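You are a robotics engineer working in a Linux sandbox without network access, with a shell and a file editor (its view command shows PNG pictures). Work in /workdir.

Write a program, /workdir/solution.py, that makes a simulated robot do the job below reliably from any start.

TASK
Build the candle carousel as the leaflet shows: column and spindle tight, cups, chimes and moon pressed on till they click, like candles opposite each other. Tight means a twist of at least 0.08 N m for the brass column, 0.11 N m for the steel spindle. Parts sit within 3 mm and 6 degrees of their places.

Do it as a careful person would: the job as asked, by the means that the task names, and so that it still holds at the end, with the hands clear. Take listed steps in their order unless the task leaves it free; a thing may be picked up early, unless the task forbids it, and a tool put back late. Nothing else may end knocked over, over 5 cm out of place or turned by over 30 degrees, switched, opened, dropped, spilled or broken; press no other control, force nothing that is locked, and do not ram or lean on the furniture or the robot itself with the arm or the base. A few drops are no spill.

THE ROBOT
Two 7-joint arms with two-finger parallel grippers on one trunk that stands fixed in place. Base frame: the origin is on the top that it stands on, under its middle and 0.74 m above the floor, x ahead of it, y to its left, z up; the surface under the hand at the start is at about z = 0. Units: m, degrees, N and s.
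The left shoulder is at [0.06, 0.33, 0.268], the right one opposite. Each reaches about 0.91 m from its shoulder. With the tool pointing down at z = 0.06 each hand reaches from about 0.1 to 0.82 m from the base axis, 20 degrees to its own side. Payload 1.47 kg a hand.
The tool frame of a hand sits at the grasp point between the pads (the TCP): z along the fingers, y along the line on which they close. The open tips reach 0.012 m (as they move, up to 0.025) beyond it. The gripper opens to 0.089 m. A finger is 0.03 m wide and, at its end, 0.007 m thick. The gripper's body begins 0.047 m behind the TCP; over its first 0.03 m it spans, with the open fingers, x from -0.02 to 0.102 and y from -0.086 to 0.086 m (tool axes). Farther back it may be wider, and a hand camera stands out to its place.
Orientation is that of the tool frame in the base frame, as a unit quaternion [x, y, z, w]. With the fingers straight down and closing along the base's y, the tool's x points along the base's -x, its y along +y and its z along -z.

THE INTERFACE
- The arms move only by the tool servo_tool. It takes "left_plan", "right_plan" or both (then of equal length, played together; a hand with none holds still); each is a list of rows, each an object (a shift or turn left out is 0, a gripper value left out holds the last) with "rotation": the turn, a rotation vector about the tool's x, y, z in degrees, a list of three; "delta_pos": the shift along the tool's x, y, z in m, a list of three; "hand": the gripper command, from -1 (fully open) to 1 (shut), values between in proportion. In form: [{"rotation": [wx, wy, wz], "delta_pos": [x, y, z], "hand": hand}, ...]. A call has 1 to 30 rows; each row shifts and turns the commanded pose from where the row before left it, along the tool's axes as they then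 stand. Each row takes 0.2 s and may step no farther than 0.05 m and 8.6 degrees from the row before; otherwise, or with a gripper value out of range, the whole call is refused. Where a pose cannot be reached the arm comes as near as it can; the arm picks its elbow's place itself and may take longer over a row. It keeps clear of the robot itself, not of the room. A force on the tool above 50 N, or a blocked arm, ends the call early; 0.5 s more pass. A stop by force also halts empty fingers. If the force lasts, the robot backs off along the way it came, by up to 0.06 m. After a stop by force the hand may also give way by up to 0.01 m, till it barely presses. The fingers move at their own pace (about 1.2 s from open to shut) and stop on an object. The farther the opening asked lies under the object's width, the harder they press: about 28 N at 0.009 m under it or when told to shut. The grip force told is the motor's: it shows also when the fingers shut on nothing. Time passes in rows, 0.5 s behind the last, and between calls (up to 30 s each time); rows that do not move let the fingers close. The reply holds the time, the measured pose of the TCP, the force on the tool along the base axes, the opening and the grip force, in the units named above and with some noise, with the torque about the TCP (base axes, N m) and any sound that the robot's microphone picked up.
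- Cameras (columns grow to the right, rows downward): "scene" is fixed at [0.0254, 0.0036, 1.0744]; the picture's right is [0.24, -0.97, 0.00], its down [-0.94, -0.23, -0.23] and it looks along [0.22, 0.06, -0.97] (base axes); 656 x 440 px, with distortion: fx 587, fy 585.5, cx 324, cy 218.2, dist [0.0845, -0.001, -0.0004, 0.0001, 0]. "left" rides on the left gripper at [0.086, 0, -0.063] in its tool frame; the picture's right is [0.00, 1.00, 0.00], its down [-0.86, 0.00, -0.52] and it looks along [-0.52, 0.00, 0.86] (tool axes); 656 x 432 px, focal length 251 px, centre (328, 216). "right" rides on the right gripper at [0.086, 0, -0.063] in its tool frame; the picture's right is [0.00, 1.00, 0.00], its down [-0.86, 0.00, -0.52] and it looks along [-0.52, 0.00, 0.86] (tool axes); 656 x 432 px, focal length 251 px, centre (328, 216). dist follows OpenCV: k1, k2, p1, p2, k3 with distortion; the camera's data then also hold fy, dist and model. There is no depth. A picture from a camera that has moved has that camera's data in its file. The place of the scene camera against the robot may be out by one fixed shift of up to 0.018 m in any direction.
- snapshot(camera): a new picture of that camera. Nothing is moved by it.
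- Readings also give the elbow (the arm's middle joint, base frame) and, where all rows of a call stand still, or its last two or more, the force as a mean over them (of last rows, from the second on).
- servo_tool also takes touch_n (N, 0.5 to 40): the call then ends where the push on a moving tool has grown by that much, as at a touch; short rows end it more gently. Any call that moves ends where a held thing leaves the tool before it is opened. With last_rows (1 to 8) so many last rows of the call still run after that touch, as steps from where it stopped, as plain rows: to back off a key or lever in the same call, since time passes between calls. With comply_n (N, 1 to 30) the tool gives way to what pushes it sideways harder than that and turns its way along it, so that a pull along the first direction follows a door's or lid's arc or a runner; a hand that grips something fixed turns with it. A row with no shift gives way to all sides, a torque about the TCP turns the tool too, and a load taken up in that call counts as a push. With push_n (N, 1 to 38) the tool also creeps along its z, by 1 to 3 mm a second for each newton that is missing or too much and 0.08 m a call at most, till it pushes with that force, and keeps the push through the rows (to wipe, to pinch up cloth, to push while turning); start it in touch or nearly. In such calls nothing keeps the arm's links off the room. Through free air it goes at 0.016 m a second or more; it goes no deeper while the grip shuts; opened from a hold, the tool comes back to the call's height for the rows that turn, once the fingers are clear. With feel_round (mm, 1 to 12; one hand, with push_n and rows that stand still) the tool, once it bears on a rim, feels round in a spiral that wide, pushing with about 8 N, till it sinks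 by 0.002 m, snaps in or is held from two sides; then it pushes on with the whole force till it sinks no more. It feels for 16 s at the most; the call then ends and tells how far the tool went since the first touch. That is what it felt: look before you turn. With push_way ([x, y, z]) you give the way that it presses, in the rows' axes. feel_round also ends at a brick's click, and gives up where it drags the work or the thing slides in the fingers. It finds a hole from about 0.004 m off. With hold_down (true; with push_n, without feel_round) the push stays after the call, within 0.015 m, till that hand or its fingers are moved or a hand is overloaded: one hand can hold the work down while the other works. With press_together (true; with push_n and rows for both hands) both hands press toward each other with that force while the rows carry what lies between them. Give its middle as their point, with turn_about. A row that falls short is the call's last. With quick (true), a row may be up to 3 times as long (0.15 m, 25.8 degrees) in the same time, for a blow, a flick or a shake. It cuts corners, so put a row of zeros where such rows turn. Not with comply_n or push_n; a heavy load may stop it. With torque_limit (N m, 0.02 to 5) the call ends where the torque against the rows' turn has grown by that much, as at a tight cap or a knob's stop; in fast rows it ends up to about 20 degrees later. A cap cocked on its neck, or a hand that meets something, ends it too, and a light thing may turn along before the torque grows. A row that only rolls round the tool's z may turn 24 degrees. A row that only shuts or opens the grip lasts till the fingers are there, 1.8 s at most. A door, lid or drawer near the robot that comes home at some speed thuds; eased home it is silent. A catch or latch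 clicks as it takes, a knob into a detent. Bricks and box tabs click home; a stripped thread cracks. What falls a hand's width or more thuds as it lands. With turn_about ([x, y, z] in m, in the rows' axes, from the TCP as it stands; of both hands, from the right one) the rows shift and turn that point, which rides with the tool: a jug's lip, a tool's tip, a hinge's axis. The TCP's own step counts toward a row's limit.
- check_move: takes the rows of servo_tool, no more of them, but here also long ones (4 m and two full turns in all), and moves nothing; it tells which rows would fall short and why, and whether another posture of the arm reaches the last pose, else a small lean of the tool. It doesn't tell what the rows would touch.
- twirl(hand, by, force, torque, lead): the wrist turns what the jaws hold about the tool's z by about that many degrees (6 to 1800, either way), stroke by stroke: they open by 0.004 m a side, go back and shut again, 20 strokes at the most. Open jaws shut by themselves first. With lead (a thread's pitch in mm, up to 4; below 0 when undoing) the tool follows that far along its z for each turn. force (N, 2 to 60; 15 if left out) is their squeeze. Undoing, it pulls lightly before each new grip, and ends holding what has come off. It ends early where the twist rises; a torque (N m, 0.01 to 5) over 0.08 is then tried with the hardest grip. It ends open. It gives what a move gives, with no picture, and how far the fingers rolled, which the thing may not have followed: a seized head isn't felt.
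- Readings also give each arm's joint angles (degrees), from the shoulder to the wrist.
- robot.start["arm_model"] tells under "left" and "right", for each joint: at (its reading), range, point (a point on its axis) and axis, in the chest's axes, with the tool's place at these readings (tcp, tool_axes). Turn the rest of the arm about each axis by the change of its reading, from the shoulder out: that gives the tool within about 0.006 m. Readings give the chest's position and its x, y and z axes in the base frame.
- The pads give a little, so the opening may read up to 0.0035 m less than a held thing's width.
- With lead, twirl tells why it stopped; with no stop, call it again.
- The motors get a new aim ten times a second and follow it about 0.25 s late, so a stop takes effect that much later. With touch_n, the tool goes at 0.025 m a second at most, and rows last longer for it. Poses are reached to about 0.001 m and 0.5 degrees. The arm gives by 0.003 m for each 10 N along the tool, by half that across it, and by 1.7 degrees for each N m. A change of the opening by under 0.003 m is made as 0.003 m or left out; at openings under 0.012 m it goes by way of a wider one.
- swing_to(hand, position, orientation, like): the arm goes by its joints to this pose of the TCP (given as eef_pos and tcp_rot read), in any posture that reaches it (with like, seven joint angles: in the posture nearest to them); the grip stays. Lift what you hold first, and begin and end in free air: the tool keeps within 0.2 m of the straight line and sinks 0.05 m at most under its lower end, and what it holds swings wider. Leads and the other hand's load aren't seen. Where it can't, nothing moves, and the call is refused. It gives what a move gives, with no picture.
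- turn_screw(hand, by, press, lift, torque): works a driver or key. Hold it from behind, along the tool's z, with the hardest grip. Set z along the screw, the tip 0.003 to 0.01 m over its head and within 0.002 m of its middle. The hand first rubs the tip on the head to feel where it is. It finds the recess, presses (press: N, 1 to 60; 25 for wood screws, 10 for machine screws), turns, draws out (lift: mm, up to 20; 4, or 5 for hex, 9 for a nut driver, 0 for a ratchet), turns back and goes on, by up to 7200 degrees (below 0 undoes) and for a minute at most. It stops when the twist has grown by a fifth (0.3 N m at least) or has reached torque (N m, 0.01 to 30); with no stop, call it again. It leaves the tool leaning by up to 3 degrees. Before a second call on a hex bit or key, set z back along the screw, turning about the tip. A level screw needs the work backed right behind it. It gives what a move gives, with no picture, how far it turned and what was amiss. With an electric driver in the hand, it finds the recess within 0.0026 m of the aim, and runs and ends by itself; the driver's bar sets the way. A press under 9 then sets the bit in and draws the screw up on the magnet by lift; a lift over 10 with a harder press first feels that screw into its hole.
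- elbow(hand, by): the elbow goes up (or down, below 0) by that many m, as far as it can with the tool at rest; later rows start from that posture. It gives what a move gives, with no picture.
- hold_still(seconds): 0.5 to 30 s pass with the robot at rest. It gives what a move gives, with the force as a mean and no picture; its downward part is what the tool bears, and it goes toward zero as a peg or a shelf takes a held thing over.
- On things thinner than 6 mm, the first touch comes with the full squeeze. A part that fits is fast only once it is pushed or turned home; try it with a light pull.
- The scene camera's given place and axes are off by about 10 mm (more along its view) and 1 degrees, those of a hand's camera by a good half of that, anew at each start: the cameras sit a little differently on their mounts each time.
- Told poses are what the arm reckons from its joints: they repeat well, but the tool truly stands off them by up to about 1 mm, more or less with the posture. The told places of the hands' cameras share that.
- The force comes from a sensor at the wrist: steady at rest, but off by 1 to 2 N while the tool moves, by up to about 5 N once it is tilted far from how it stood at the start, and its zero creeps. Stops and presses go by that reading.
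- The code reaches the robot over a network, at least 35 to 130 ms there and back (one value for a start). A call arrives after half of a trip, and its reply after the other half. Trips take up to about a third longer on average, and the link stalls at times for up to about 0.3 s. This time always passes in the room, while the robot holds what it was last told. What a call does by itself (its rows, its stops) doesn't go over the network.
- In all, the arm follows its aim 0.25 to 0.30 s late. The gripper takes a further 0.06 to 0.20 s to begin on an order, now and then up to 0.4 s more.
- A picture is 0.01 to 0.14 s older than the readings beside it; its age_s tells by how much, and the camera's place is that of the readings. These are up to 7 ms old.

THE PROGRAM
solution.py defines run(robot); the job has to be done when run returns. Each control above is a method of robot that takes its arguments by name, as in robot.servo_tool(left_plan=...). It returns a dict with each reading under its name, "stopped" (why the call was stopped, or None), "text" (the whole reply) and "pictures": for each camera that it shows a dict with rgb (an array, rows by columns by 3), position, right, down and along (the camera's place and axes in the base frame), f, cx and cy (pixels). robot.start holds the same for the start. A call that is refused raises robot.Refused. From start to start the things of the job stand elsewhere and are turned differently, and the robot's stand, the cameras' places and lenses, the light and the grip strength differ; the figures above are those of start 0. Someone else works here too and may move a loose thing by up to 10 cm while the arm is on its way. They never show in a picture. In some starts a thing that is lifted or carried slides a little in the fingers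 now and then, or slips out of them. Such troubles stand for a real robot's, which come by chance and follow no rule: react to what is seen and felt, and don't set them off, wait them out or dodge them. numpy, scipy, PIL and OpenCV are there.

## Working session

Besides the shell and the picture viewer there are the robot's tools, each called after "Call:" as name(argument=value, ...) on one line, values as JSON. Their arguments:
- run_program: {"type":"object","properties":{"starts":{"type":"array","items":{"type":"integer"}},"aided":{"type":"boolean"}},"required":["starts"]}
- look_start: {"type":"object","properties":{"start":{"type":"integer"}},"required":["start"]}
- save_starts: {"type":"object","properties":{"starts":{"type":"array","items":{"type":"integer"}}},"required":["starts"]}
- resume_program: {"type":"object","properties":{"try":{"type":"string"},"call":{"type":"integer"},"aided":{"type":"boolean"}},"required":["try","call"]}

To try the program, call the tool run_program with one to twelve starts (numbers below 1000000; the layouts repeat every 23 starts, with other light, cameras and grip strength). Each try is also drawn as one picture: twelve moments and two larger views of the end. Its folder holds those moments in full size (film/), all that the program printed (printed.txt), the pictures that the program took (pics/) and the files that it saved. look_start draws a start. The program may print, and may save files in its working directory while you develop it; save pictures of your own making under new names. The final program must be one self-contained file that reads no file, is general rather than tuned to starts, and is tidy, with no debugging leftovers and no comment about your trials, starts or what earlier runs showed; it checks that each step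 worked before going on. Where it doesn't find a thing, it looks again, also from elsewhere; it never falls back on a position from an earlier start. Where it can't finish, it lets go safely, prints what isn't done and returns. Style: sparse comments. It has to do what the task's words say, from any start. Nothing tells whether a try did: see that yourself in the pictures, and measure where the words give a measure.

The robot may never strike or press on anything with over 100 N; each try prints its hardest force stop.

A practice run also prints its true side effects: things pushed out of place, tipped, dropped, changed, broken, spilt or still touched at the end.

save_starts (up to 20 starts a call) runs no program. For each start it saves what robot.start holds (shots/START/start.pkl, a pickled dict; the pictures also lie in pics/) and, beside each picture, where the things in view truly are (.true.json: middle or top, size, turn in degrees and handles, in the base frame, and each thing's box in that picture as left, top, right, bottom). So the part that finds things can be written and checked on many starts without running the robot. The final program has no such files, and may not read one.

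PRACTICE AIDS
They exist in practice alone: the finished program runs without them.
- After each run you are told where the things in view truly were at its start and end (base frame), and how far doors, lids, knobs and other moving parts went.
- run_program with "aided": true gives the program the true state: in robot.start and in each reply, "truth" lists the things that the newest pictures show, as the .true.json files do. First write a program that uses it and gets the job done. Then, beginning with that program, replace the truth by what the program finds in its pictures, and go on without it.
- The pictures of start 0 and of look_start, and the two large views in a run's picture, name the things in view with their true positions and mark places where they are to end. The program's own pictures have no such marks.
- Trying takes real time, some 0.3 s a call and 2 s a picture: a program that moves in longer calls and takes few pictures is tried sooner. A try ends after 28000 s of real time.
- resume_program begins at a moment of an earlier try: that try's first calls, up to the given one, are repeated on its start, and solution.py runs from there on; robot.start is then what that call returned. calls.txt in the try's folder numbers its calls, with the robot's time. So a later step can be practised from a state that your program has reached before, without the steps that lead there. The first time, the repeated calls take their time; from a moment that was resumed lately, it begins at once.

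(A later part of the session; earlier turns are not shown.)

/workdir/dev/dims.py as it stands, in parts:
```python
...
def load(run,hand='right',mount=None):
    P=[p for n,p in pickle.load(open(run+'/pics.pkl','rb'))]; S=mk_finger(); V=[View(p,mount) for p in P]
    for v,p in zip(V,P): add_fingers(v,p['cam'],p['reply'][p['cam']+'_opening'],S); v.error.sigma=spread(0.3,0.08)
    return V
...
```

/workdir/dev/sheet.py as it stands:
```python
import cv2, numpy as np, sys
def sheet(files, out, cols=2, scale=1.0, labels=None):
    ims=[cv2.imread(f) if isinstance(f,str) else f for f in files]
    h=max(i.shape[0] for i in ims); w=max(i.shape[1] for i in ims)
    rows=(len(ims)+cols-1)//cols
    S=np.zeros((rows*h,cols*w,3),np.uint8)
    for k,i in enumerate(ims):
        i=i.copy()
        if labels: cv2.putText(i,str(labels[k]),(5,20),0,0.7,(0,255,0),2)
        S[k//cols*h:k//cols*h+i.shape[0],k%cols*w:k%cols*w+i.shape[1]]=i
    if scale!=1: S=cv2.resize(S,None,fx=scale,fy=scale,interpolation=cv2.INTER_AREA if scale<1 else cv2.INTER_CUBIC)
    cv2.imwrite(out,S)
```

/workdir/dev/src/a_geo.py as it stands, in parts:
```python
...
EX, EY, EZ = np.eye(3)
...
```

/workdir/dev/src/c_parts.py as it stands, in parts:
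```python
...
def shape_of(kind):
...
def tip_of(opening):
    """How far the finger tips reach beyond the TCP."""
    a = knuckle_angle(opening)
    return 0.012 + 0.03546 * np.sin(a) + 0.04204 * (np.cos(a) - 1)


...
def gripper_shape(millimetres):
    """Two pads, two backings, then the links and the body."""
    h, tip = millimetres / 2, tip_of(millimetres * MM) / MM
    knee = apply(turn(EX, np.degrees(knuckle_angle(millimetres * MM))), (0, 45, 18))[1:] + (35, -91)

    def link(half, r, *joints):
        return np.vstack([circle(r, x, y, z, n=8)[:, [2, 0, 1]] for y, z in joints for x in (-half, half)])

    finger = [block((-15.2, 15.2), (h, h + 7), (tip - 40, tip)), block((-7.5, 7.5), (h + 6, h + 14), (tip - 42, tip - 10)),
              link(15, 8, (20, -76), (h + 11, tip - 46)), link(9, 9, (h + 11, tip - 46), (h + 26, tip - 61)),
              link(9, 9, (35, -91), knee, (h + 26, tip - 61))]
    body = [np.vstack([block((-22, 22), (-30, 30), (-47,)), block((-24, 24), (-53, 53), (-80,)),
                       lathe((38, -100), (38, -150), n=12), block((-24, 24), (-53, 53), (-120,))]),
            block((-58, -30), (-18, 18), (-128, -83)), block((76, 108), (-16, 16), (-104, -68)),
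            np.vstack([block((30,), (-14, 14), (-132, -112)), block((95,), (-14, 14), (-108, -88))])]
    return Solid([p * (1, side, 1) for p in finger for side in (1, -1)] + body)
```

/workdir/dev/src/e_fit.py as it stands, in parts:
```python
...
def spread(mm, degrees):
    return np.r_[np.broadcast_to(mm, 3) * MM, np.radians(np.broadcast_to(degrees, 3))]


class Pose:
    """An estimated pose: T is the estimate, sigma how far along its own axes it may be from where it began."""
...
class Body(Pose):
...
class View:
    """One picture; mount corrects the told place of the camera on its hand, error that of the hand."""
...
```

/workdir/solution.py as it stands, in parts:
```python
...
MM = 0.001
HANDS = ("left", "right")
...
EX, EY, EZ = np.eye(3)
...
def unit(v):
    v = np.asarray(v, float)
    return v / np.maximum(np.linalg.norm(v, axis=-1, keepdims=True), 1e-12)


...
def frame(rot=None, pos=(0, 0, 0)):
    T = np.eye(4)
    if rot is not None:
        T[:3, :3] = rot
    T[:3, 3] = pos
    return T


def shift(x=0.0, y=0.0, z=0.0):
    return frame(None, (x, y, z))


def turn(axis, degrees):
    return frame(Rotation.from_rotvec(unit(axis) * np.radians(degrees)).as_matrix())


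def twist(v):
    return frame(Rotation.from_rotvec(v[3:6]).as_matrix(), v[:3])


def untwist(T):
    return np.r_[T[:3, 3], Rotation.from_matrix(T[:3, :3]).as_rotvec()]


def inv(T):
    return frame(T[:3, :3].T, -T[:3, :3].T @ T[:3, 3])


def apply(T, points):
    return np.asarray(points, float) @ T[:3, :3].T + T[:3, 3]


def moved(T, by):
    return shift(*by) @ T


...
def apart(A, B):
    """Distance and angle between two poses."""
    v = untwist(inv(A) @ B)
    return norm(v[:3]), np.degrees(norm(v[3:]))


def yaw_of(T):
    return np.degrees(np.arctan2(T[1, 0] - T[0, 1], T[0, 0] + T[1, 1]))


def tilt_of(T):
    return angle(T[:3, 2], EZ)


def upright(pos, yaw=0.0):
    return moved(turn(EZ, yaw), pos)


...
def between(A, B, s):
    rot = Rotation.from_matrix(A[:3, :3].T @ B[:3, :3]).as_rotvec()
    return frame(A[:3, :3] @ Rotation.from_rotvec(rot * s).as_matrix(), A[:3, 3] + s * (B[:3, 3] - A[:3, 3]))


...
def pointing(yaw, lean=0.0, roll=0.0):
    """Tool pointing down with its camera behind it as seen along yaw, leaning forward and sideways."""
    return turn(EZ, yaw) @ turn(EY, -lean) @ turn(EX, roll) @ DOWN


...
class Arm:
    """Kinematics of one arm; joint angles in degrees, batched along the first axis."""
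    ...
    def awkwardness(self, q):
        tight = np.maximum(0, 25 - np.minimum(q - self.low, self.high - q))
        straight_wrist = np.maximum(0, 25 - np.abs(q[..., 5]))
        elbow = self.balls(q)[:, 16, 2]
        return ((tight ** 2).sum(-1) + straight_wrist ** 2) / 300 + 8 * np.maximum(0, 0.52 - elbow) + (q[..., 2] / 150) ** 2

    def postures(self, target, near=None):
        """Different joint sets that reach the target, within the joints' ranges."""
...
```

View /workdir/dev/v/a.png

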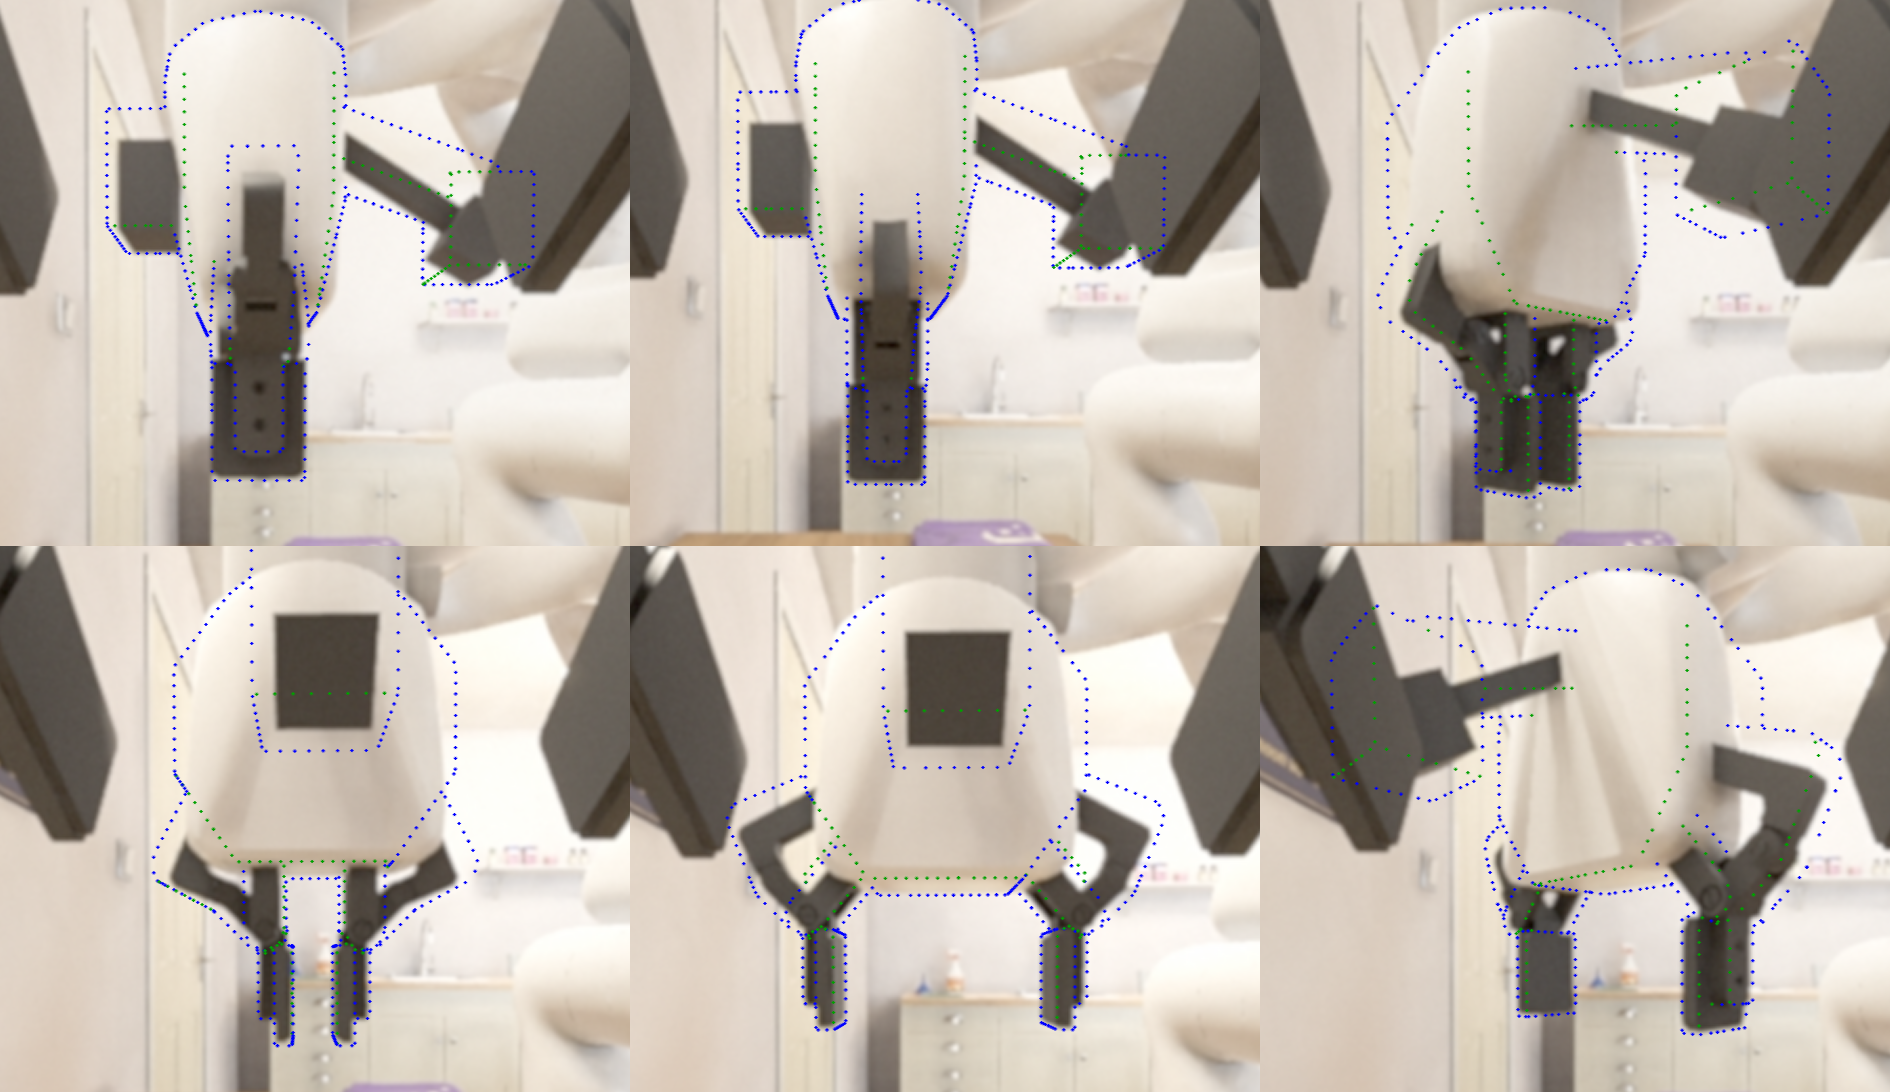

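```bash
cd /workdir && sed -i 's/block((-22, 22), (-30, 30), (-47,)), block((-24, 24), (-53, 53), (-80,))/block((-22, 28), (-44, 44), (-47,)), block((-24, 30), (-53, 53), (-70,))/' dev/src/c_parts.py
mkdir -p dev/ex
cat > dev/build.py <<'E'
import glob,sys
src=''.join(open(f).read() for f in sorted(glob.glob('/workdir/dev/src/*.py')))
for n in sys.argv[1:]: src+='\n\n'+open('/workdir/dev/ex/%s.py'%n).read()
compile(src,'solution.py','exec'); open('/workdir/solution.py','w').write(src); print(len(src.splitlines()),'lines')
E
cat > dev/ex/h.py <<'E'
import pickle,time,os
np.set_printoptions(precision=2,suppress=True,linewidth=200)
NOM={'right':frame(Rotation.from_euler('zyx',[90,-31.15,0],degrees=True).as_matrix(),[0.0862,0,-0.0617]),'left':frame(Rotation.from_euler('zyx',[90,-31.15,0],degrees=True).as_matrix(),[0.0862,0,-0.0639])}
MOUNT={'right':twist(np.r_[-4.09,-2.4,-8.64,0.42,8.84,-1.61]*MM),'left':twist(np.r_[6.25,-0.44,4.59,6.4,7.9,2.3]*MM)}
S0=pickle.load(open('/workdir/shots/0/start.pkl','rb'))
def pr(T): return '%s yaw %.1f tilt %.1f'%(T[:3,3]*1000,yaw_of(T),tilt_of(T))
class X:
    def __init__(s,robot):
        s.r=robot; s.arm={h:Arm(S0['arm_model'][h],shift(0,0,0.268)) for h in HANDS}; s.mount={h:Pose(MOUNT[h]) for h in HANDS}
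        s.log=[]; s.pics=[]; s.n=0; s.last=robot.start
        if 'left_eef_pos' not in s.last: s.call('hold_still',seconds=0.5)
        s.aim={h:s.T(h) for h in HANDS}
    def T(s,h): return frame(Rotation.from_quat(s.last[h+'_tcp_rot']).as_matrix(),s.last[h+'_eef_pos'])
    def q(s,h): return np.array(s.last[h+'_joint angles'])
    def call(s,name,**k):
        s.n+=1; r=getattr(s.r,name)(**k); s.last=r; s.log.append((s.n,name,k,{a:b for a,b in r.items() if a!='pictures'})); return r
    def say(s,h,tag=''):
        r=s.last; extra=[l for l in r['text'].split('\n') if l and not l.startswith(('left_','right_','time','chest'))]
        print('#%d t%.0f'%(s.n,r['time']),tag,h[0],s.T(h)[:3,3]*1000,'d',(s.T(h)[:3,3]-s.aim[h][:3,3])*1000,'F',np.array(r[h+'_contact_force']),'M',np.array(r[h+'_moment'])*1000,'o %.1f g %.0f'%(r[h+'_opening']*1000,r[h+'_gripper_force']),r['stopped'] or '',' | '.join(extra)[:420])
    def rows(s,h,T,step,ang=8):
        A=s.aim[h]; d,a=apart(A,T); n=int(max(1,np.ceil(d/step-1e-6),np.ceil(a/ang))); out=[]
        for i in range(n):
            v=untwist(inv(between(A,T,i/n))@between(A,T,(i+1)/n)); out.append({'delta_pos':v[:3].tolist(),'rotation':np.degrees(v[3:]).tolist()})
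        return out
    def line(s,h,T,step=0.03,rest=0,tag=None,**k):
        rows=s.rows(h,T,step)+[{}]*rest
        for i in range(0,len(rows),30):
            r=s.call('servo_tool',**{h+'_plan':rows[i:i+30]},**k)
            if r['stopped']: break
        s.aim[h]=T
        if tag is not None or r['stopped']: s.say(h,tag or '')
        if r['stopped'] or 'push_n' in k: s.aim[h]=s.T(h)
        return r
    def by(s,h,d,**k): return s.line(h,moved(s.aim[h],np.array(d)*MM),**k)
    def grip(s,h,mm,tag=None):
        s.call('servo_tool',**{h+'_plan':[{'hand':float(np.clip(1-mm/44.4,-1,1))}]})
        if tag is not None: s.say(h,tag)
    def swing(s,h,T):
        A=s.arm[h]; qs=A.postures(T,s.q(h)); c=A.awkwardness(qs)+np.abs(qs-s.q(h)).max(1)/300; q=qs[c.argmin()]
        s.call('swing_to',hand=h,position=T[:3,3].tolist(),orientation=Rotation.from_matrix(T[:3,:3]).as_quat().tolist(),like=q.tolist()); s.aim[h]=T
        if s.last['stopped']: s.say(h,'swing'); s.aim[h]=s.T(h)
    def snap(s,h,name=''):
        s.n+=1; r=s.r.snapshot(camera=h); p=r['pictures'][h]; p['reply']={k:v for k,v in s.last.items() if k not in('pictures','text','arm_model')}; p['cam']=h; p['truth']=r.get('truth'); s.pics.append((name,p))
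        v=View(p,s.mount[h]); v.tool=v.told@inv(NOM[h]); o=s.last[h+'_opening']
        v.fingers=[Body(shape_of('finger'),v.tool@turn(EZ,a)@shift(0,o/2,tip_of(o))) for a in (0,180)]; v.error.sigma=spread(0.3,0.08); s.truth=r.get('truth')
        return v
    def eye(s,h,target,dist,R,down=20):
        C=R@NOM[h]; ray=C[:3,:3]@unit([0,-np.tan(np.radians(down)),1]); return moved(R,np.array(target)-dist*ray-C[:3,3])
    def true(s,name):
        for t in s.truth or []:
            if name in t['name']: print('   true',t['name'],t['centre'],t['yaw'],t['tilt'],t['foot_top_z'])
    def save(s): pickle.dump(s.pics,open('pics.pkl','wb')); pickle.dump(s.log,open('log.pkl','wb'))
def run(robot):
    x=X(robot)
    try: main(x)
    finally: x.save()
E
cat > dev/ex/e1.py <<'E'
def main(x):
    L,R='left','right'
    base=Body(shape_of('base'),upright((0.259,0.071,0),-34),spread((3,3,1),(0.1,0.1,3)))
    col=Body(shape_of('column'),upright((0.380,0.261,0.008)),spread((3,3,1),(1,1,0.01)))
    x.swing(R,moved(pointing(60,0),(0.3,-0.2,0.25)))
    vs=[]
    for yaw in (-40,-90,-120):
        x.swing(L,x.eye(L,(0.259,0.071,0.013),0.2,pointing(yaw,0),down=10)); vs.append(x.snap(L,'base'))
    fit([(v,base) for v in vs]); print('base',pr(base.T))
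    x.by(L,(0,0,100))
    vs=[]
    for yaw in (-60,0):
        x.swing(L,moved(pointing(yaw,0),(0.380,0.261,0.16))); vs.append(x.snap(L,'col'))
    fit([(v,col) for v in vs]); print('col',pr(col.T))
    x.grip(L,32); c=apply(col.T,(0,0,0.06))
    G=moved(pointing(0),(c[0],c[1],0.078)); x.line(L,G,step=0.015,rest=2,tag='down'); x.snap(L,'pre')
    x.grip(L,0,'shut'); v=x.snap(L,'held'); g=inv(v.tool)@col.T; print('grip',pr(g))
    x.by(L,(0,0,20),step=0.005,tag='lift'); x.by(L,(0,0,120),rest=3,tag='lift'); x.snap(L,'held')
    b=base.T[:3,3]; x.swing(L,moved(pointing(-60),(b[0],b[1],0.22)))
    x.swing(R,x.eye(R,(b[0],b[1],0.15),0.12,pointing(100,80),down=20)); x.snap(R,'under'); x.snap(L,'held')
    x.swing(R,x.eye(R,(b[0],b[1],0.04),0.17,pointing(100,25),down=20))
    x.line(L,moved(pointing(-60),(b[0],b[1],0.070+0.030)),step=0.015,rest=2,tag='over'); x.snap(L,'over'); x.snap(R,'over')
    x.line(L,moved(pointing(-60),(b[0],b[1],0.070+0.012)),step=0.002,touch_n=4,tag='touch'); x.snap(L,'on'); x.snap(R,'on')
    x.call('hold_still',seconds=0.5); x.say(L,'still')
    for i in range(3):
        x.call('twirl',hand=L,by=360,lead=1.0,force=15); x.say(L,'twirl'); x.snap(R,'tw'); x.true('base'); x.true('column')
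E
python3 dev/build.py h e1
```

```text
637 lines
```

Call:
run_program(starts=[0], aided=true)

```text
start 0: the program crashed; ended at 31 s after 25 calls; force stops 0; side effects: cc post is still touched; picture: runs/007_start0/film.png
truly, at the start (base frame, m): carousel base middle [0.259, 0.071, 0.013], turned -34.0 degrees; purple spell candle middle [0.205, 0.416, 0.054], turned -90.0 degrees; white spell candle middle [0.275, 0.416, 0.054], turned -90.0 degrees; purple spell candle middle [0.345, 0.416, 0.054], turned -90.0 degrees; white spell candle middle [0.415, 0.416, 0.054], turned -90.0 degrees; bell bar middle [0.172, -0.118, 0.028], turned 103.0 degrees; rotor hub middle [0.359, -0.094, 0.035], turned -27.0 degrees; rotor vane middle [0.071, -0.189, 0.01], turned -135.0 degrees; rotor vane middle [0.252, -0.273, 0.02], turned -90.0 degrees; rotor vane middle [0.31, -0.273, 0.02], turned -90.0 degrees; rotor vane middle [0.368, -0.273, 0.02], turned -90.0 degrees; rotor vane middle [0.468, -0.306, 0.01], turned -113.0 degrees; candle cup middle [0.205, 0.341, 0.032], turned -90.0 degrees; candle cup middle [0.275, 0.341, 0.032], turned -90.0 degrees; candle cup middle [0.345, 0.341, 0.032], turned -90.0 degrees; candle cup middle [0.415, 0.341, 0.032], turned -90.0 degrees
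truly, at the end (base frame, m): carousel base middle [0.259, 0.071, 0.013], turned -34.0 degrees; purple spell candle middle [0.205, 0.416, 0.054], turned -90.0 degrees; white spell candle middle [0.275, 0.416, 0.054], turned -90.0 degrees; purple spell candle middle [0.345, 0.416, 0.054], turned -90.0 degrees; white spell candle middle [0.415, 0.416, 0.054], turned -90.0 degrees; bell bar middle [0.172, -0.118, 0.028], turned 103.0 degrees; rotor vane middle [0.071, -0.189, 0.01], turned -135.0 degrees; rotor vane middle [0.252, -0.273, 0.02], turned -90.0 degrees; rotor vane middle [0.31, -0.273, 0.02], turned -90.0 degrees; rotor vane middle [0.468, -0.306, 0.01], turned -113.0 degrees; candle cup middle [0.205, 0.341, 0.032], turned -90.0 degrees; candle cup middle [0.275, 0.341, 0.032], turned -90.0 degrees; candle cup middle [0.345, 0.341, 0.032], turned -90.0 degrees; candle cup middle [0.415, 0.341, 0.032], turned -90.0 degrees; brass column middle [0.259, 0.07, 0.2], turned -150.0 degrees; steel spindle middle [0.27, 0.261, 0.044], turned -90.0 degrees
base [259.44  70.32   0.91] yaw -33.8 tilt 0.1
col [381.47 260.39   8.03] yaw 0.0 tilt 0.8
#14 t21 down l [379.9 260.5  77.7] d [-0.79 -0.31 -0.3 ] F [0.  0.3 0.1] M [-50.   0.  10.] o 31.6 g 0  left joints allow a turn about the tool's z of: [360.0, -30.0]
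#16 t22 shut l [380.  260.6  77.8] d [-0.69 -0.21 -0.2 ] F [0.5 0.4 0.4] M [ 0. 50. 10.] o 18.0 g 28  left joints allow a turn about the tool's z of: [360.0, -30.0]
grip [-1.31 -0.06 69.67] yaw 23.8 tilt 179.3
#18 t24 lift l [380.2 261.   97.6] d [-0.49  0.19 -0.4 ] F [-0.4  0.2 -1.8] M [-40. -50.   0.] o 18.0 g 28  left joints allow a turn about the tool's z of: [360.0, -30.0]
#19 t26 lift l [380.6 260.7 218.2] d [-0.09 -0.11  0.2 ] F [ 0.2 -0.1 -1.5] M [10. 40.  0.] o 18.0 g 28  left joints allow a turn about the tool's z of: [360.0, -40.0]
Traceback (most recent call last):
  File "solution.py", line 608, in run
    try: main(x)
         ~~~~^^^
  File "solution.py", line 632, in main
    x.swing(R,x.eye(R,(b[0],b[1],0.04),0.17,pointing(100,25),down=20))
    ~~~~~~~^^^^^^^^^^^^^^^^^^^^^^^^^^^^^^^^^^^^^^^^^^^^^^^^^^^^^^^^^^^
  File "solution.py", line 593, in swing
    s.call('swing_to',hand=h,position=T[:3,3].tolist(),orientation=Rotation.from_matrix(T[:3,:3]).as_quat().tolist(),like=q.tolist()); s.aim[h]=T
    ~~~~~~^^^^^^^^^^^^^^^^^^^^^^^^^^^^^^^^^^^^^^^^^^^^^^^^^^^^^^^^^^^^^^^^^^^^^^^^^^^^^^^^^^^^^^^^^^^^^^^^^^^^^^^^^^^^^^^^^^^^^^^^^^^
  File "solution.py", line 569, in call
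    s.n+=1; r=getattr(s.r,name)(**k); s.last=r; s.log.append((s.n,name,k,{a:b for a,b in r.items() if a!='pictures'})); return r
              ~~~~~~~~~~~~~~~~~^^^^^
Refused: it found no way there; nothing moved
```

```bash
cd /workdir && cat > dev/show.py <<'E'
import sys
exec(open('/workdir/dev/lib.py').read())
run=glob.glob('/workdir/runs/%03d_*'%int(sys.argv[1]))[0]
P=pickle.load(open(run+'/pics.pkl','rb'))
idx=[int(a) for a in sys.argv[2].split(',')] if len(sys.argv)>2 and sys.argv[2]!='all' else range(len(P))
cols=int(sys.argv[3]) if len(sys.argv)>3 else 3
crop=[int(a) for a in sys.argv[4].split(',')] if len(sys.argv)>4 else None
ims=[cv2.rotate(P[i][1]['rgb'][:,:,::-1].copy(),cv2.ROTATE_180) for i in idx]
if crop: ims=[cv2.resize(i[crop[1]:crop[3],crop[0]:crop[2]],None,fx=crop[4],fy=crop[4],interpolation=cv2.INTER_CUBIC) for i in ims]
sheet(ims,'/workdir/dev/v/a.png',cols=cols,labels=['%d %s %s'%(i,P[i][1]['cam'][0],P[i][0]) for i in idx]); print(len(P))
E
python3 dev/show.py 7 2,3,4,5,6,7,8,9 3; cat runs/007_start0/calls.txt | tail -8; python3 -c "
import pickle;s=pickle.load(open('shots/0/start.pkl','rb'));print(s['arm_model']['left']['range'],s['arm_model']['right']['range'])"
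```

```text
10
17 22.3 s snapshot
18 23.8 s servo_tool
19 25.8 s servo_tool
20 25.9 s snapshot
21 27.8 s swing_to
22 30.7 s swing_to
23 30.8 s snapshot
24 30.9 s snapshot
[[-175.0, 175.0], [-116.0, 118.0], [-175.0, 175.0], [-3.0, 181.0], [-175.0, 175.0], [-95.0, 178.0], [-175.0, 175.0]] [[-175.0, 175.0], [-116.0, 118.0], [-175.0, 175.0], [-3.0, 181.0], [-175.0, 175.0], [-95.0, 178.0], [-175.0, 175.0]]
```

View /workdir/dev/v/a.png

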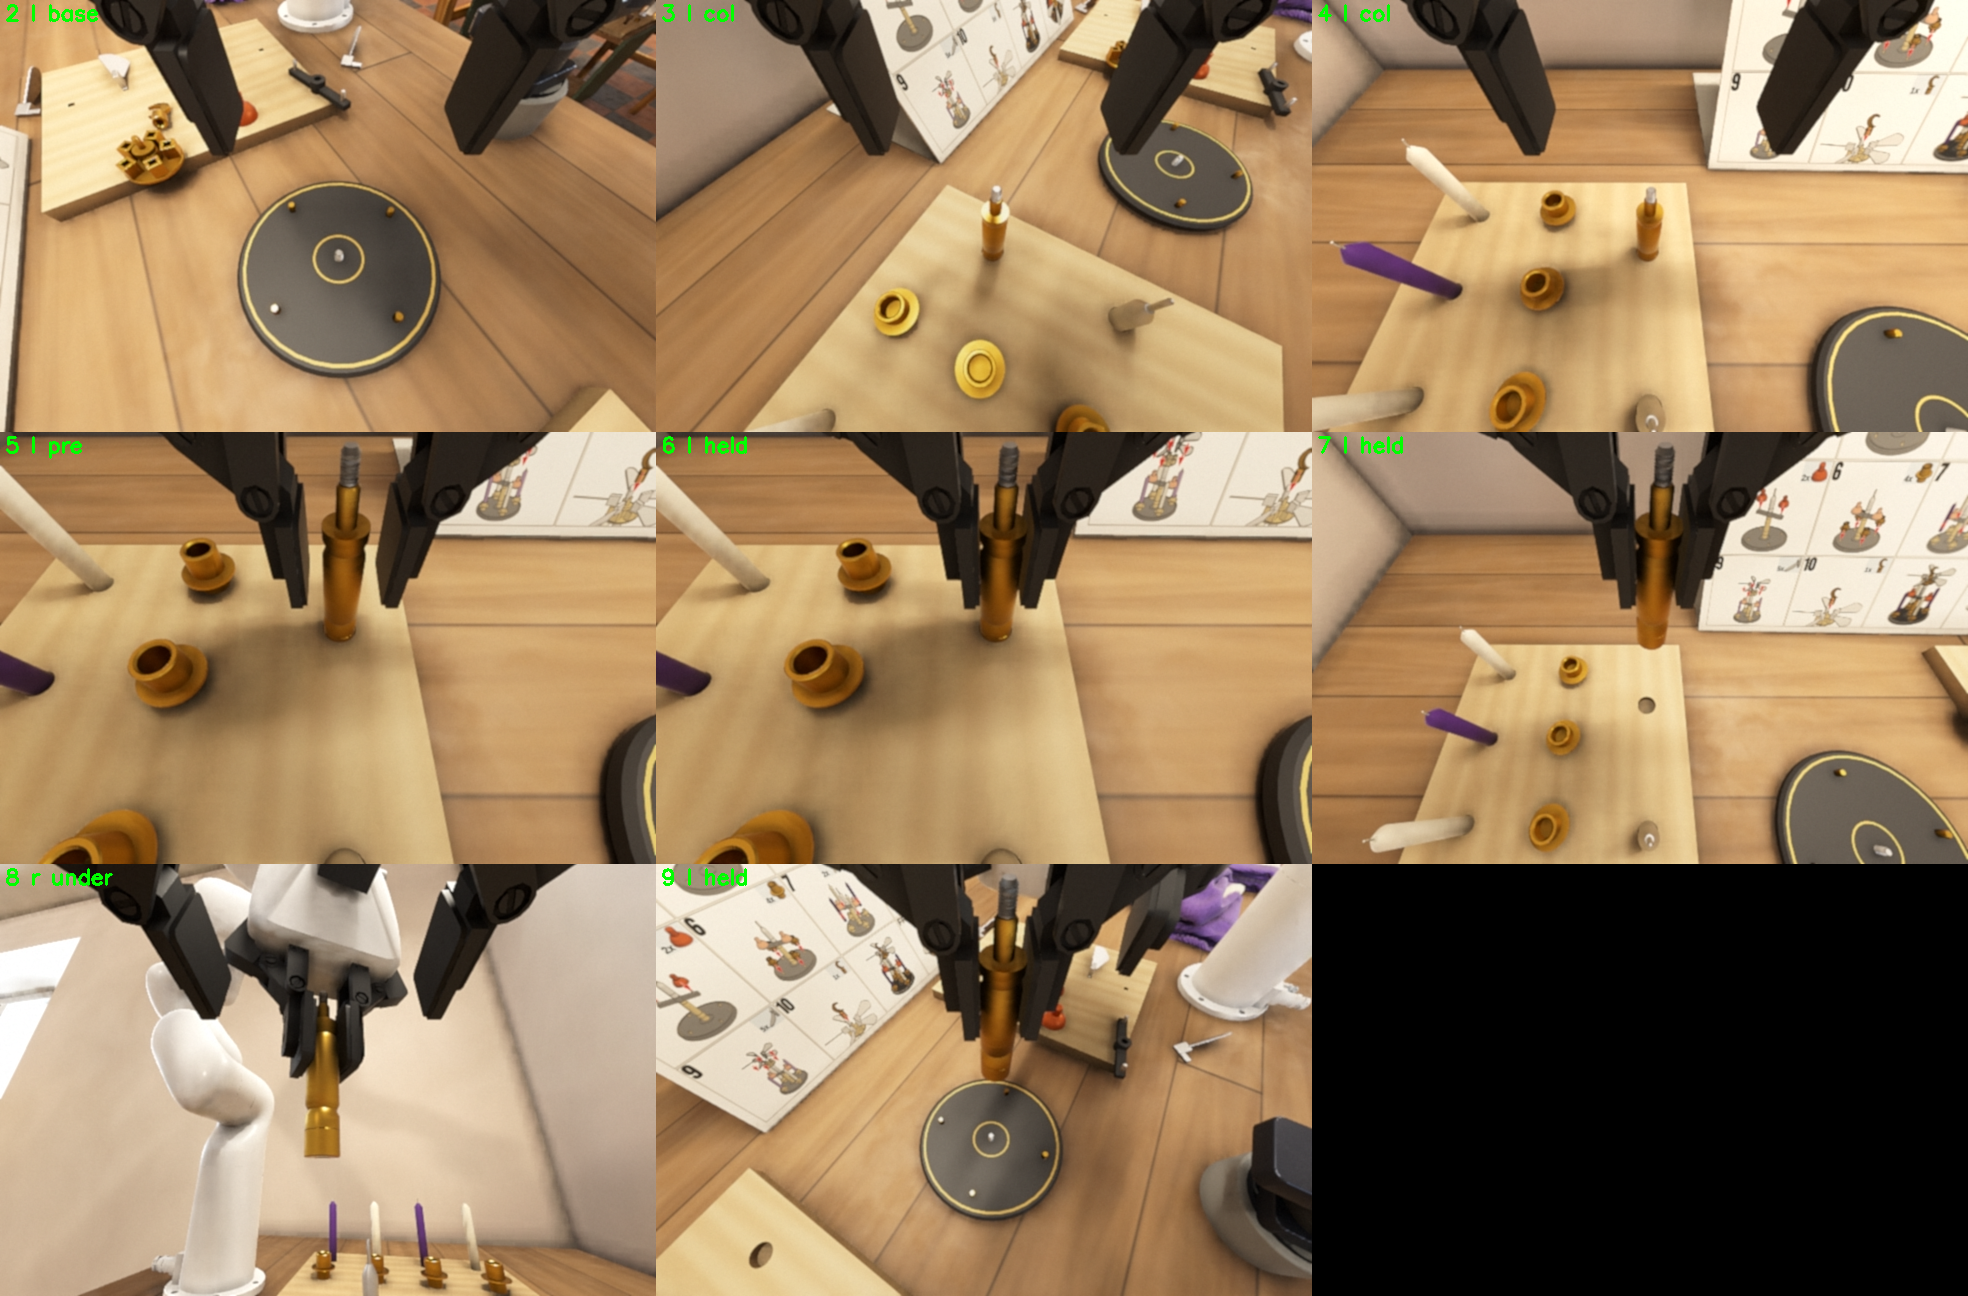

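```bash
cd /workdir && sed -i "s/if l and not l.startswith(('left_','right_','time','chest'))/if l and not l.startswith(('left_','right_','time','chest')) and 'joints allow' not in l/" dev/ex/h.py && cat > dev/ex/e1.py <<'E'
def main(x):
    L,R='left','right'
    base=Body(shape_of('base'),upright((0.25944,0.07032,0.0),-33.8),spread((3,3,1),(0.1,0.1,3)))
    b=base.T[:3,3]
    x.swing(R,x.eye(R,(b[0],b[1],0.2),0.2,pointing(100,80),down=20))
    x.line(L,moved(pointing(-90,50),(b[0],b[1]+0.04,0.26))); x.snap(R,'under')
    x.line(L,moved(pointing(-90,75),(b[0],b[1]+0.04,0.25))); x.snap(R,'under')
    x.line(L,moved(pointing(-60),(b[0],b[1],0.22)))
    x.swing(R,x.eye(R,(b[0],b[1],0.04),0.22,pointing(100,50),down=25))
    x.line(L,moved(pointing(-60),(b[0],b[1],0.070+0.035)),step=0.015,rest=2,tag='over'); vl=x.snap(L,'over'); vr=x.snap(R,'over')
    col=Body(shape_of('column'),vl.tool@shift(-0.001,0,0.0697)@turn(EX,180),spread((2,2,2),(2,2,0.01)))
    for vs in ([vl],[vr],[vl,vr]):
        fit([(v,o) for v in vs for o in (base,col)]); print('rel',pr(inv(base.T)@col.T),(col.T[:3,3]-base.T[:3,3])*1000,'grip',pr(inv(vl.tool)@col.T))
    d=(base.T[:3,3]-col.T[:3,3])*1000
    x.by(L,(d[0],d[1],-7),step=0.004,rest=2,tag='near'); x.snap(L,'near'); x.snap(R,'near')
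    x.by(L,(0,0,-16),step=0.002,touch_n=4,tag='touch'); x.snap(L,'on'); x.snap(R,'on')
    x.call('hold_still',seconds=0.5); x.say(L,'still')
    for i in range(2):
        x.call('twirl',hand=L,by=360,lead=1.0,force=15); x.say(L,'twirl'); x.snap(R,'tw'); x.true('base'); x.true('column')
E
python3 dev/build.py h e1
```

```text
630 lines
```

Call:
resume_program(try="007_start0", call=22, aided=true)

```text
start 0: the program ran to its end; ended at 137 s after 21 calls; force stops 0; side effects: none; picture: runs/008_start0/film.png
truly, at the start (base frame, m): carousel base middle [0.259, 0.071, 0.013], turned -34.0 degrees; purple spell candle middle [0.205, 0.416, 0.054], turned -90.0 degrees; white spell candle middle [0.275, 0.416, 0.054], turned -90.0 degrees; purple spell candle middle [0.345, 0.416, 0.054], turned -90.0 degrees; white spell candle middle [0.415, 0.416, 0.054], turned -90.0 degrees; bell bar middle [0.172, -0.118, 0.028], turned 103.0 degrees; rotor hub middle [0.359, -0.094, 0.035], turned -27.0 degrees; rotor vane middle [0.071, -0.189, 0.01], turned -135.0 degrees; rotor vane middle [0.252, -0.273, 0.02], turned -90.0 degrees; rotor vane middle [0.31, -0.273, 0.02], turned -90.0 degrees; rotor vane middle [0.368, -0.273, 0.02], turned -90.0 degrees; rotor vane middle [0.468, -0.306, 0.01], turned -113.0 degrees; candle cup middle [0.205, 0.341, 0.032], turned -90.0 degrees; candle cup middle [0.275, 0.341, 0.032], turned -90.0 degrees; candle cup middle [0.345, 0.341, 0.032], turned -90.0 degrees; candle cup middle [0.415, 0.341, 0.032], turned -90.0 degrees
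truly, at the end (base frame, m): carousel base middle [0.292, 0.082, 0.013], turned -48.0 degrees; purple spell candle middle [0.205, 0.416, 0.054], turned -90.0 degrees; purple spell candle middle [0.345, 0.416, 0.054], turned -90.0 degrees; white spell candle middle [0.415, 0.416, 0.054], turned -90.0 degrees; bell bar middle [0.172, -0.118, 0.028], turned 103.0 degrees; rotor hub middle [0.359, -0.094, 0.035], turned -27.0 degrees; rotor vane middle [0.071, -0.189, 0.01], turned -135.0 degrees; rotor vane middle [0.252, -0.273, 0.02], turned -90.0 degrees; rotor vane middle [0.468, -0.306, 0.01], turned -113.0 degrees; candle cup middle [0.205, 0.341, 0.032], turned -90.0 degrees; candle cup middle [0.275, 0.341, 0.032], turned -90.0 degrees; candle cup middle [0.345, 0.341, 0.032], turned -90.0 degrees; brass column middle [0.292, 0.082, 0.067], turned -21.0 degrees; steel spindle middle [0.27, 0.261, 0.044], turned -90.0 degrees; copper chime middle [0.265, -0.119, 0.032], turned -90.0 degrees; copper chime middle [0.29, -0.179, 0.032], turned -90.0 degrees
#8 t43 over l [259.6  70.7 104.8] d [ 0.16  0.38 -0.2 ] F [ 0.1 -0.3 -1.6] M [50. 20.  0.] o 18.0 g 28  
rel [ 1.03  0.26 33.67] yaw 153.5 tilt 0.7 [ 0.99 -0.35 33.67] grip [-0.7   0.24 70.48] yaw 88.5 tilt 179.5
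rel [-0.71  2.07 33.04] yaw 153.4 tilt 1.2 [ 0.54  2.12 33.04] grip [ 1.55  0.63 71.4 ] yaw -164.9 tilt 179.0
rel [ 0.81  0.53 34.12] yaw 153.5 tilt 0.9 [ 0.93 -0.02 34.12] grip [-0.38  0.16 70.21] yaw 127.8 tilt 179.3
#11 t45 near l [258.9  70.1  97.7] d [ 0.39 -0.24 -0.3 ] F [ 0.   0.  -1.4] M [ 0. 10.  0.] o 18.0 g 27  
#14 t47 touch l [259.   70.9  87.6] d [0.49 0.56 5.6 ] F [ 0.3 -0.5 -3. ] M [10. 20.  0.] o 18.0 g 28 stopped in row 7 (left hand): the force on the tool changed by as much as was asked; the commanded pose now lies on the row's line, as far along as the tool got stopped in row 7 (left hand): the force on the tool changed by as much as was asked; the commanded pose now lies on the row's line, as far along as the tool got
#17 t48 still l [259.   70.9  87.6] d [0. 0. 0.] F [ 0.5 -0.4 -3.3] M [20. 40.  0.] o 18.0 g 28  
#18 t106 twirl l [267.9  78.7  92.5] d [8.9 7.8 4.9] F [ 6.6  7.2 -5.3] M [-60. 720. 870.] o 88.7 g 0 the force on the tool changed by as much as was asked; the commanded pose is now the measured one stopped: the force on the tool changed by as much as was asked; the commanded pose is now the measured one | fingers rolled: 218.0 | strokes: 4
   true carousel base [0.261, 0.07, 0.013] -32.0 0 [0.0, 0.025]
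#20 t137 twirl l [303.3  90.5  89. ] d [44.3 19.6  1.4] F [ 6.6  1.3 -3.5] M [340. 550. 610.] o 49.6 g 0 it turns too hard, or the strokes slip, at about 1.26 N m fingers rolled: 6.0 | strokes: 3 | stopped: it turns too hard, or the strokes slip, at about 1.26 N m
   true carousel base [0.292, 0.082, 0.013] -48.0 0 [0.0, 0.025]
```

```bash
cd /workdir && python3 dev/show.py 8 0,1,2,3,5,6,7,8,9 3; cat runs/008_start0/calls.txt | tail -8; python3 -c "
import pickle;l=pickle.load(open('runs/008_start0/log.pkl','rb'))
for e in l[-2:]: print(e[3]['text'])"
```

```text
10
36 47.1 s servo_tool
37 47.2 s snapshot
38 47.3 s snapshot
39 48.4 s hold_still
40 106.0 s twirl
41 106.1 s snapshot
42 137.2 s twirl
43 137.3 s snapshot
time: 106.0
left_eef_pos: [0.2679, 0.0787, 0.0925]
left_tcp_rot: [0.789, -0.61, -0.05, 0.043]
left_contact_force: [6.6, 7.2, -5.3]
left_moment: [-0.06, 0.72, 0.87]
left_opening: 0.0887
left_gripper_force: 0.1
left_joint angles: [20.0, -11.6, 28.0, 151.9, 16.1, 44.5, -40.3]
left_elbow: [0.039, 0.3119, 0.564]
right_eef_pos: [0.2623, -0.0141, 0.1853]
right_tcp_rot: [0.688, -0.591, -0.324, -0.268]
right_contact_force: [-6.5, -7.5, 5.6]
right_moment: [-0.08, -0.16, -0.34]
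right_opening: 0.0856
right_gripper_force: 0.1
right_joint angles: [13.4, -29.4, 24.6, 160.3, 80.5, 54.8, 62.5]
right_elbow: [-0.0439, -0.332, 0.5469]
chest position: [-0.0001, -0.0002, 0.2679]
chest axes: [[1.0, 0.0, 0.0], [0.0, 1.0, 0.0], [0.0, 0.0, 1.0]]
stopped: the force on the tool changed by as much as was asked; the commanded pose is now the measured one
fingers rolled: 218.0
strokes: 4
time: 137.2
left_eef_pos: [0.3033, 0.0905, 0.089]
left_tcp_rot: [-0.638, 0.758, 0.111, -0.073]
left_contact_force: [6.6, 1.3, -3.5]
left_mean force: [5.42, 1.24, -2.76]
left_moment: [0.34, 0.55, 0.61]
left_opening: 0.0496
left_gripper_force: 0.1
left_joint angles: [19.9, -0.6, 21.1, 141.2, 8.1, 53.7, -64.4]
left_elbow: [0.0959, 0.2971, 0.562]
right_eef_pos: [0.2614, -0.0114, 0.1845]
right_tcp_rot: [0.691, -0.588, -0.325, -0.266]
right_contact_force: [-6.0, -1.6, 4.2]
right_mean force: [-6.5, -1.25, 4.1]
right_moment: [-0.06, -0.08, -0.1]
right_opening: 0.0867
right_gripper_force: 0.0
right_joint angles: [13.5, -28.6, 24.8, 159.8, 80.4, 54.9, 62.1]
right_elbow: [-0.0409, -0.3318, 0.5479]
chest position: [-0.0001, -0.0002, 0.2679]
chest axes: [[1.0, 0.0, 0.0], [0.0, 1.0, 0.0], [0.0, 0.0, 1.0]]
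fingers rolled: 6.0
strokes: 3
stopped: it turns too hard, or the strokes slip, at about 1.26 N m
```

View /workdir/dev/v/a.png

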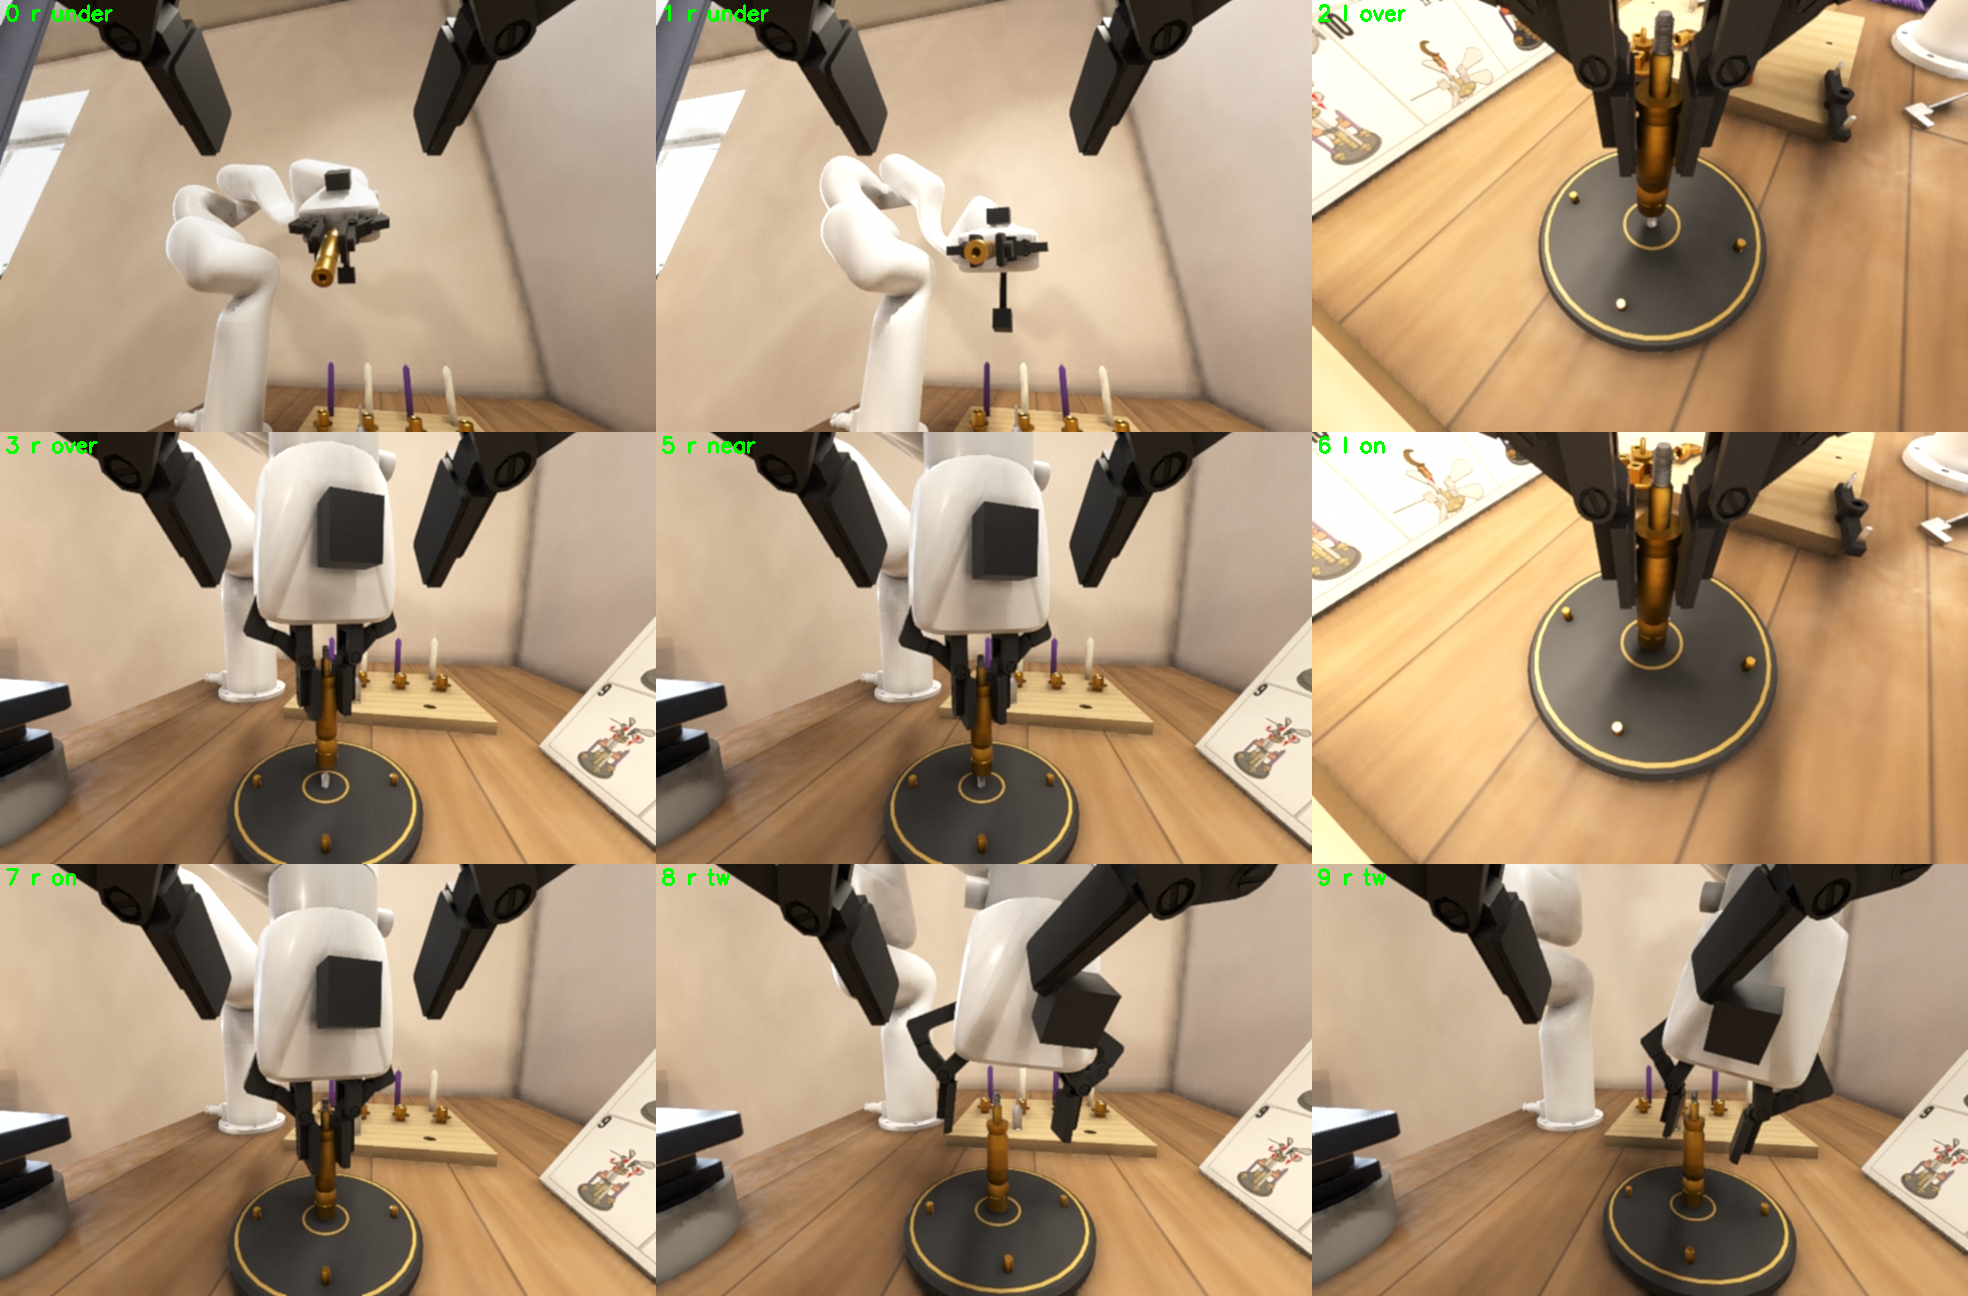

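```bash
cd /workdir && sed -i "s/r\['stopped'\] or '',' | '.join(extra)\[:420\])/' | '.join(extra)[:330])/" dev/ex/h.py && cat >> dev/ex/h.py <<'E'
def roll(x,h,deg,lead=0,step=20,rest=0,tag='roll',**k):
    n=int(np.ceil(abs(deg)/step)); rows=[{'rotation':[0,0,deg/n],'delta_pos':[0,0,lead*MM*deg/n/360]}]*n+[{}]*rest
    q0=x.q(h)[6]; r=x.call('servo_tool',**{h+'_plan':rows},**k); x.aim[h]=x.aim[h]@turn(EZ,deg)@shift(0,0,lead*MM*deg/360)
    if tag: x.say(h,tag+' q7 %.0f>%.0f'%(q0,x.q(h)[6]))
    if r['stopped'] or 'push_n' in k: x.aim[h]=x.T(h)
    return r
E
cat > dev/ex/e1.py <<'E'
def main(x):
    L,R='left','right'
    x.line(R,x.eye(R,(0.259,0.07,0.04),0.33,pointing(100,50),down=25))
    print(x.q(L))
    for i in range(5):
        q7=x.q(L)[6]
        x.grip(L,28); roll(x,L,q7-150,tag=None); x.grip(L,0,'shut')
        for j in range(2):
            r=roll(x,L,150,lead=1.0,rest=2,torque_limit=0.06)
            if r['stopped']: break
        x.snap(R,'tw'); x.true('base'); x.true('column')
        if r['stopped']: break
E
python3 dev/build.py h e1
```

```text
629 lines
```

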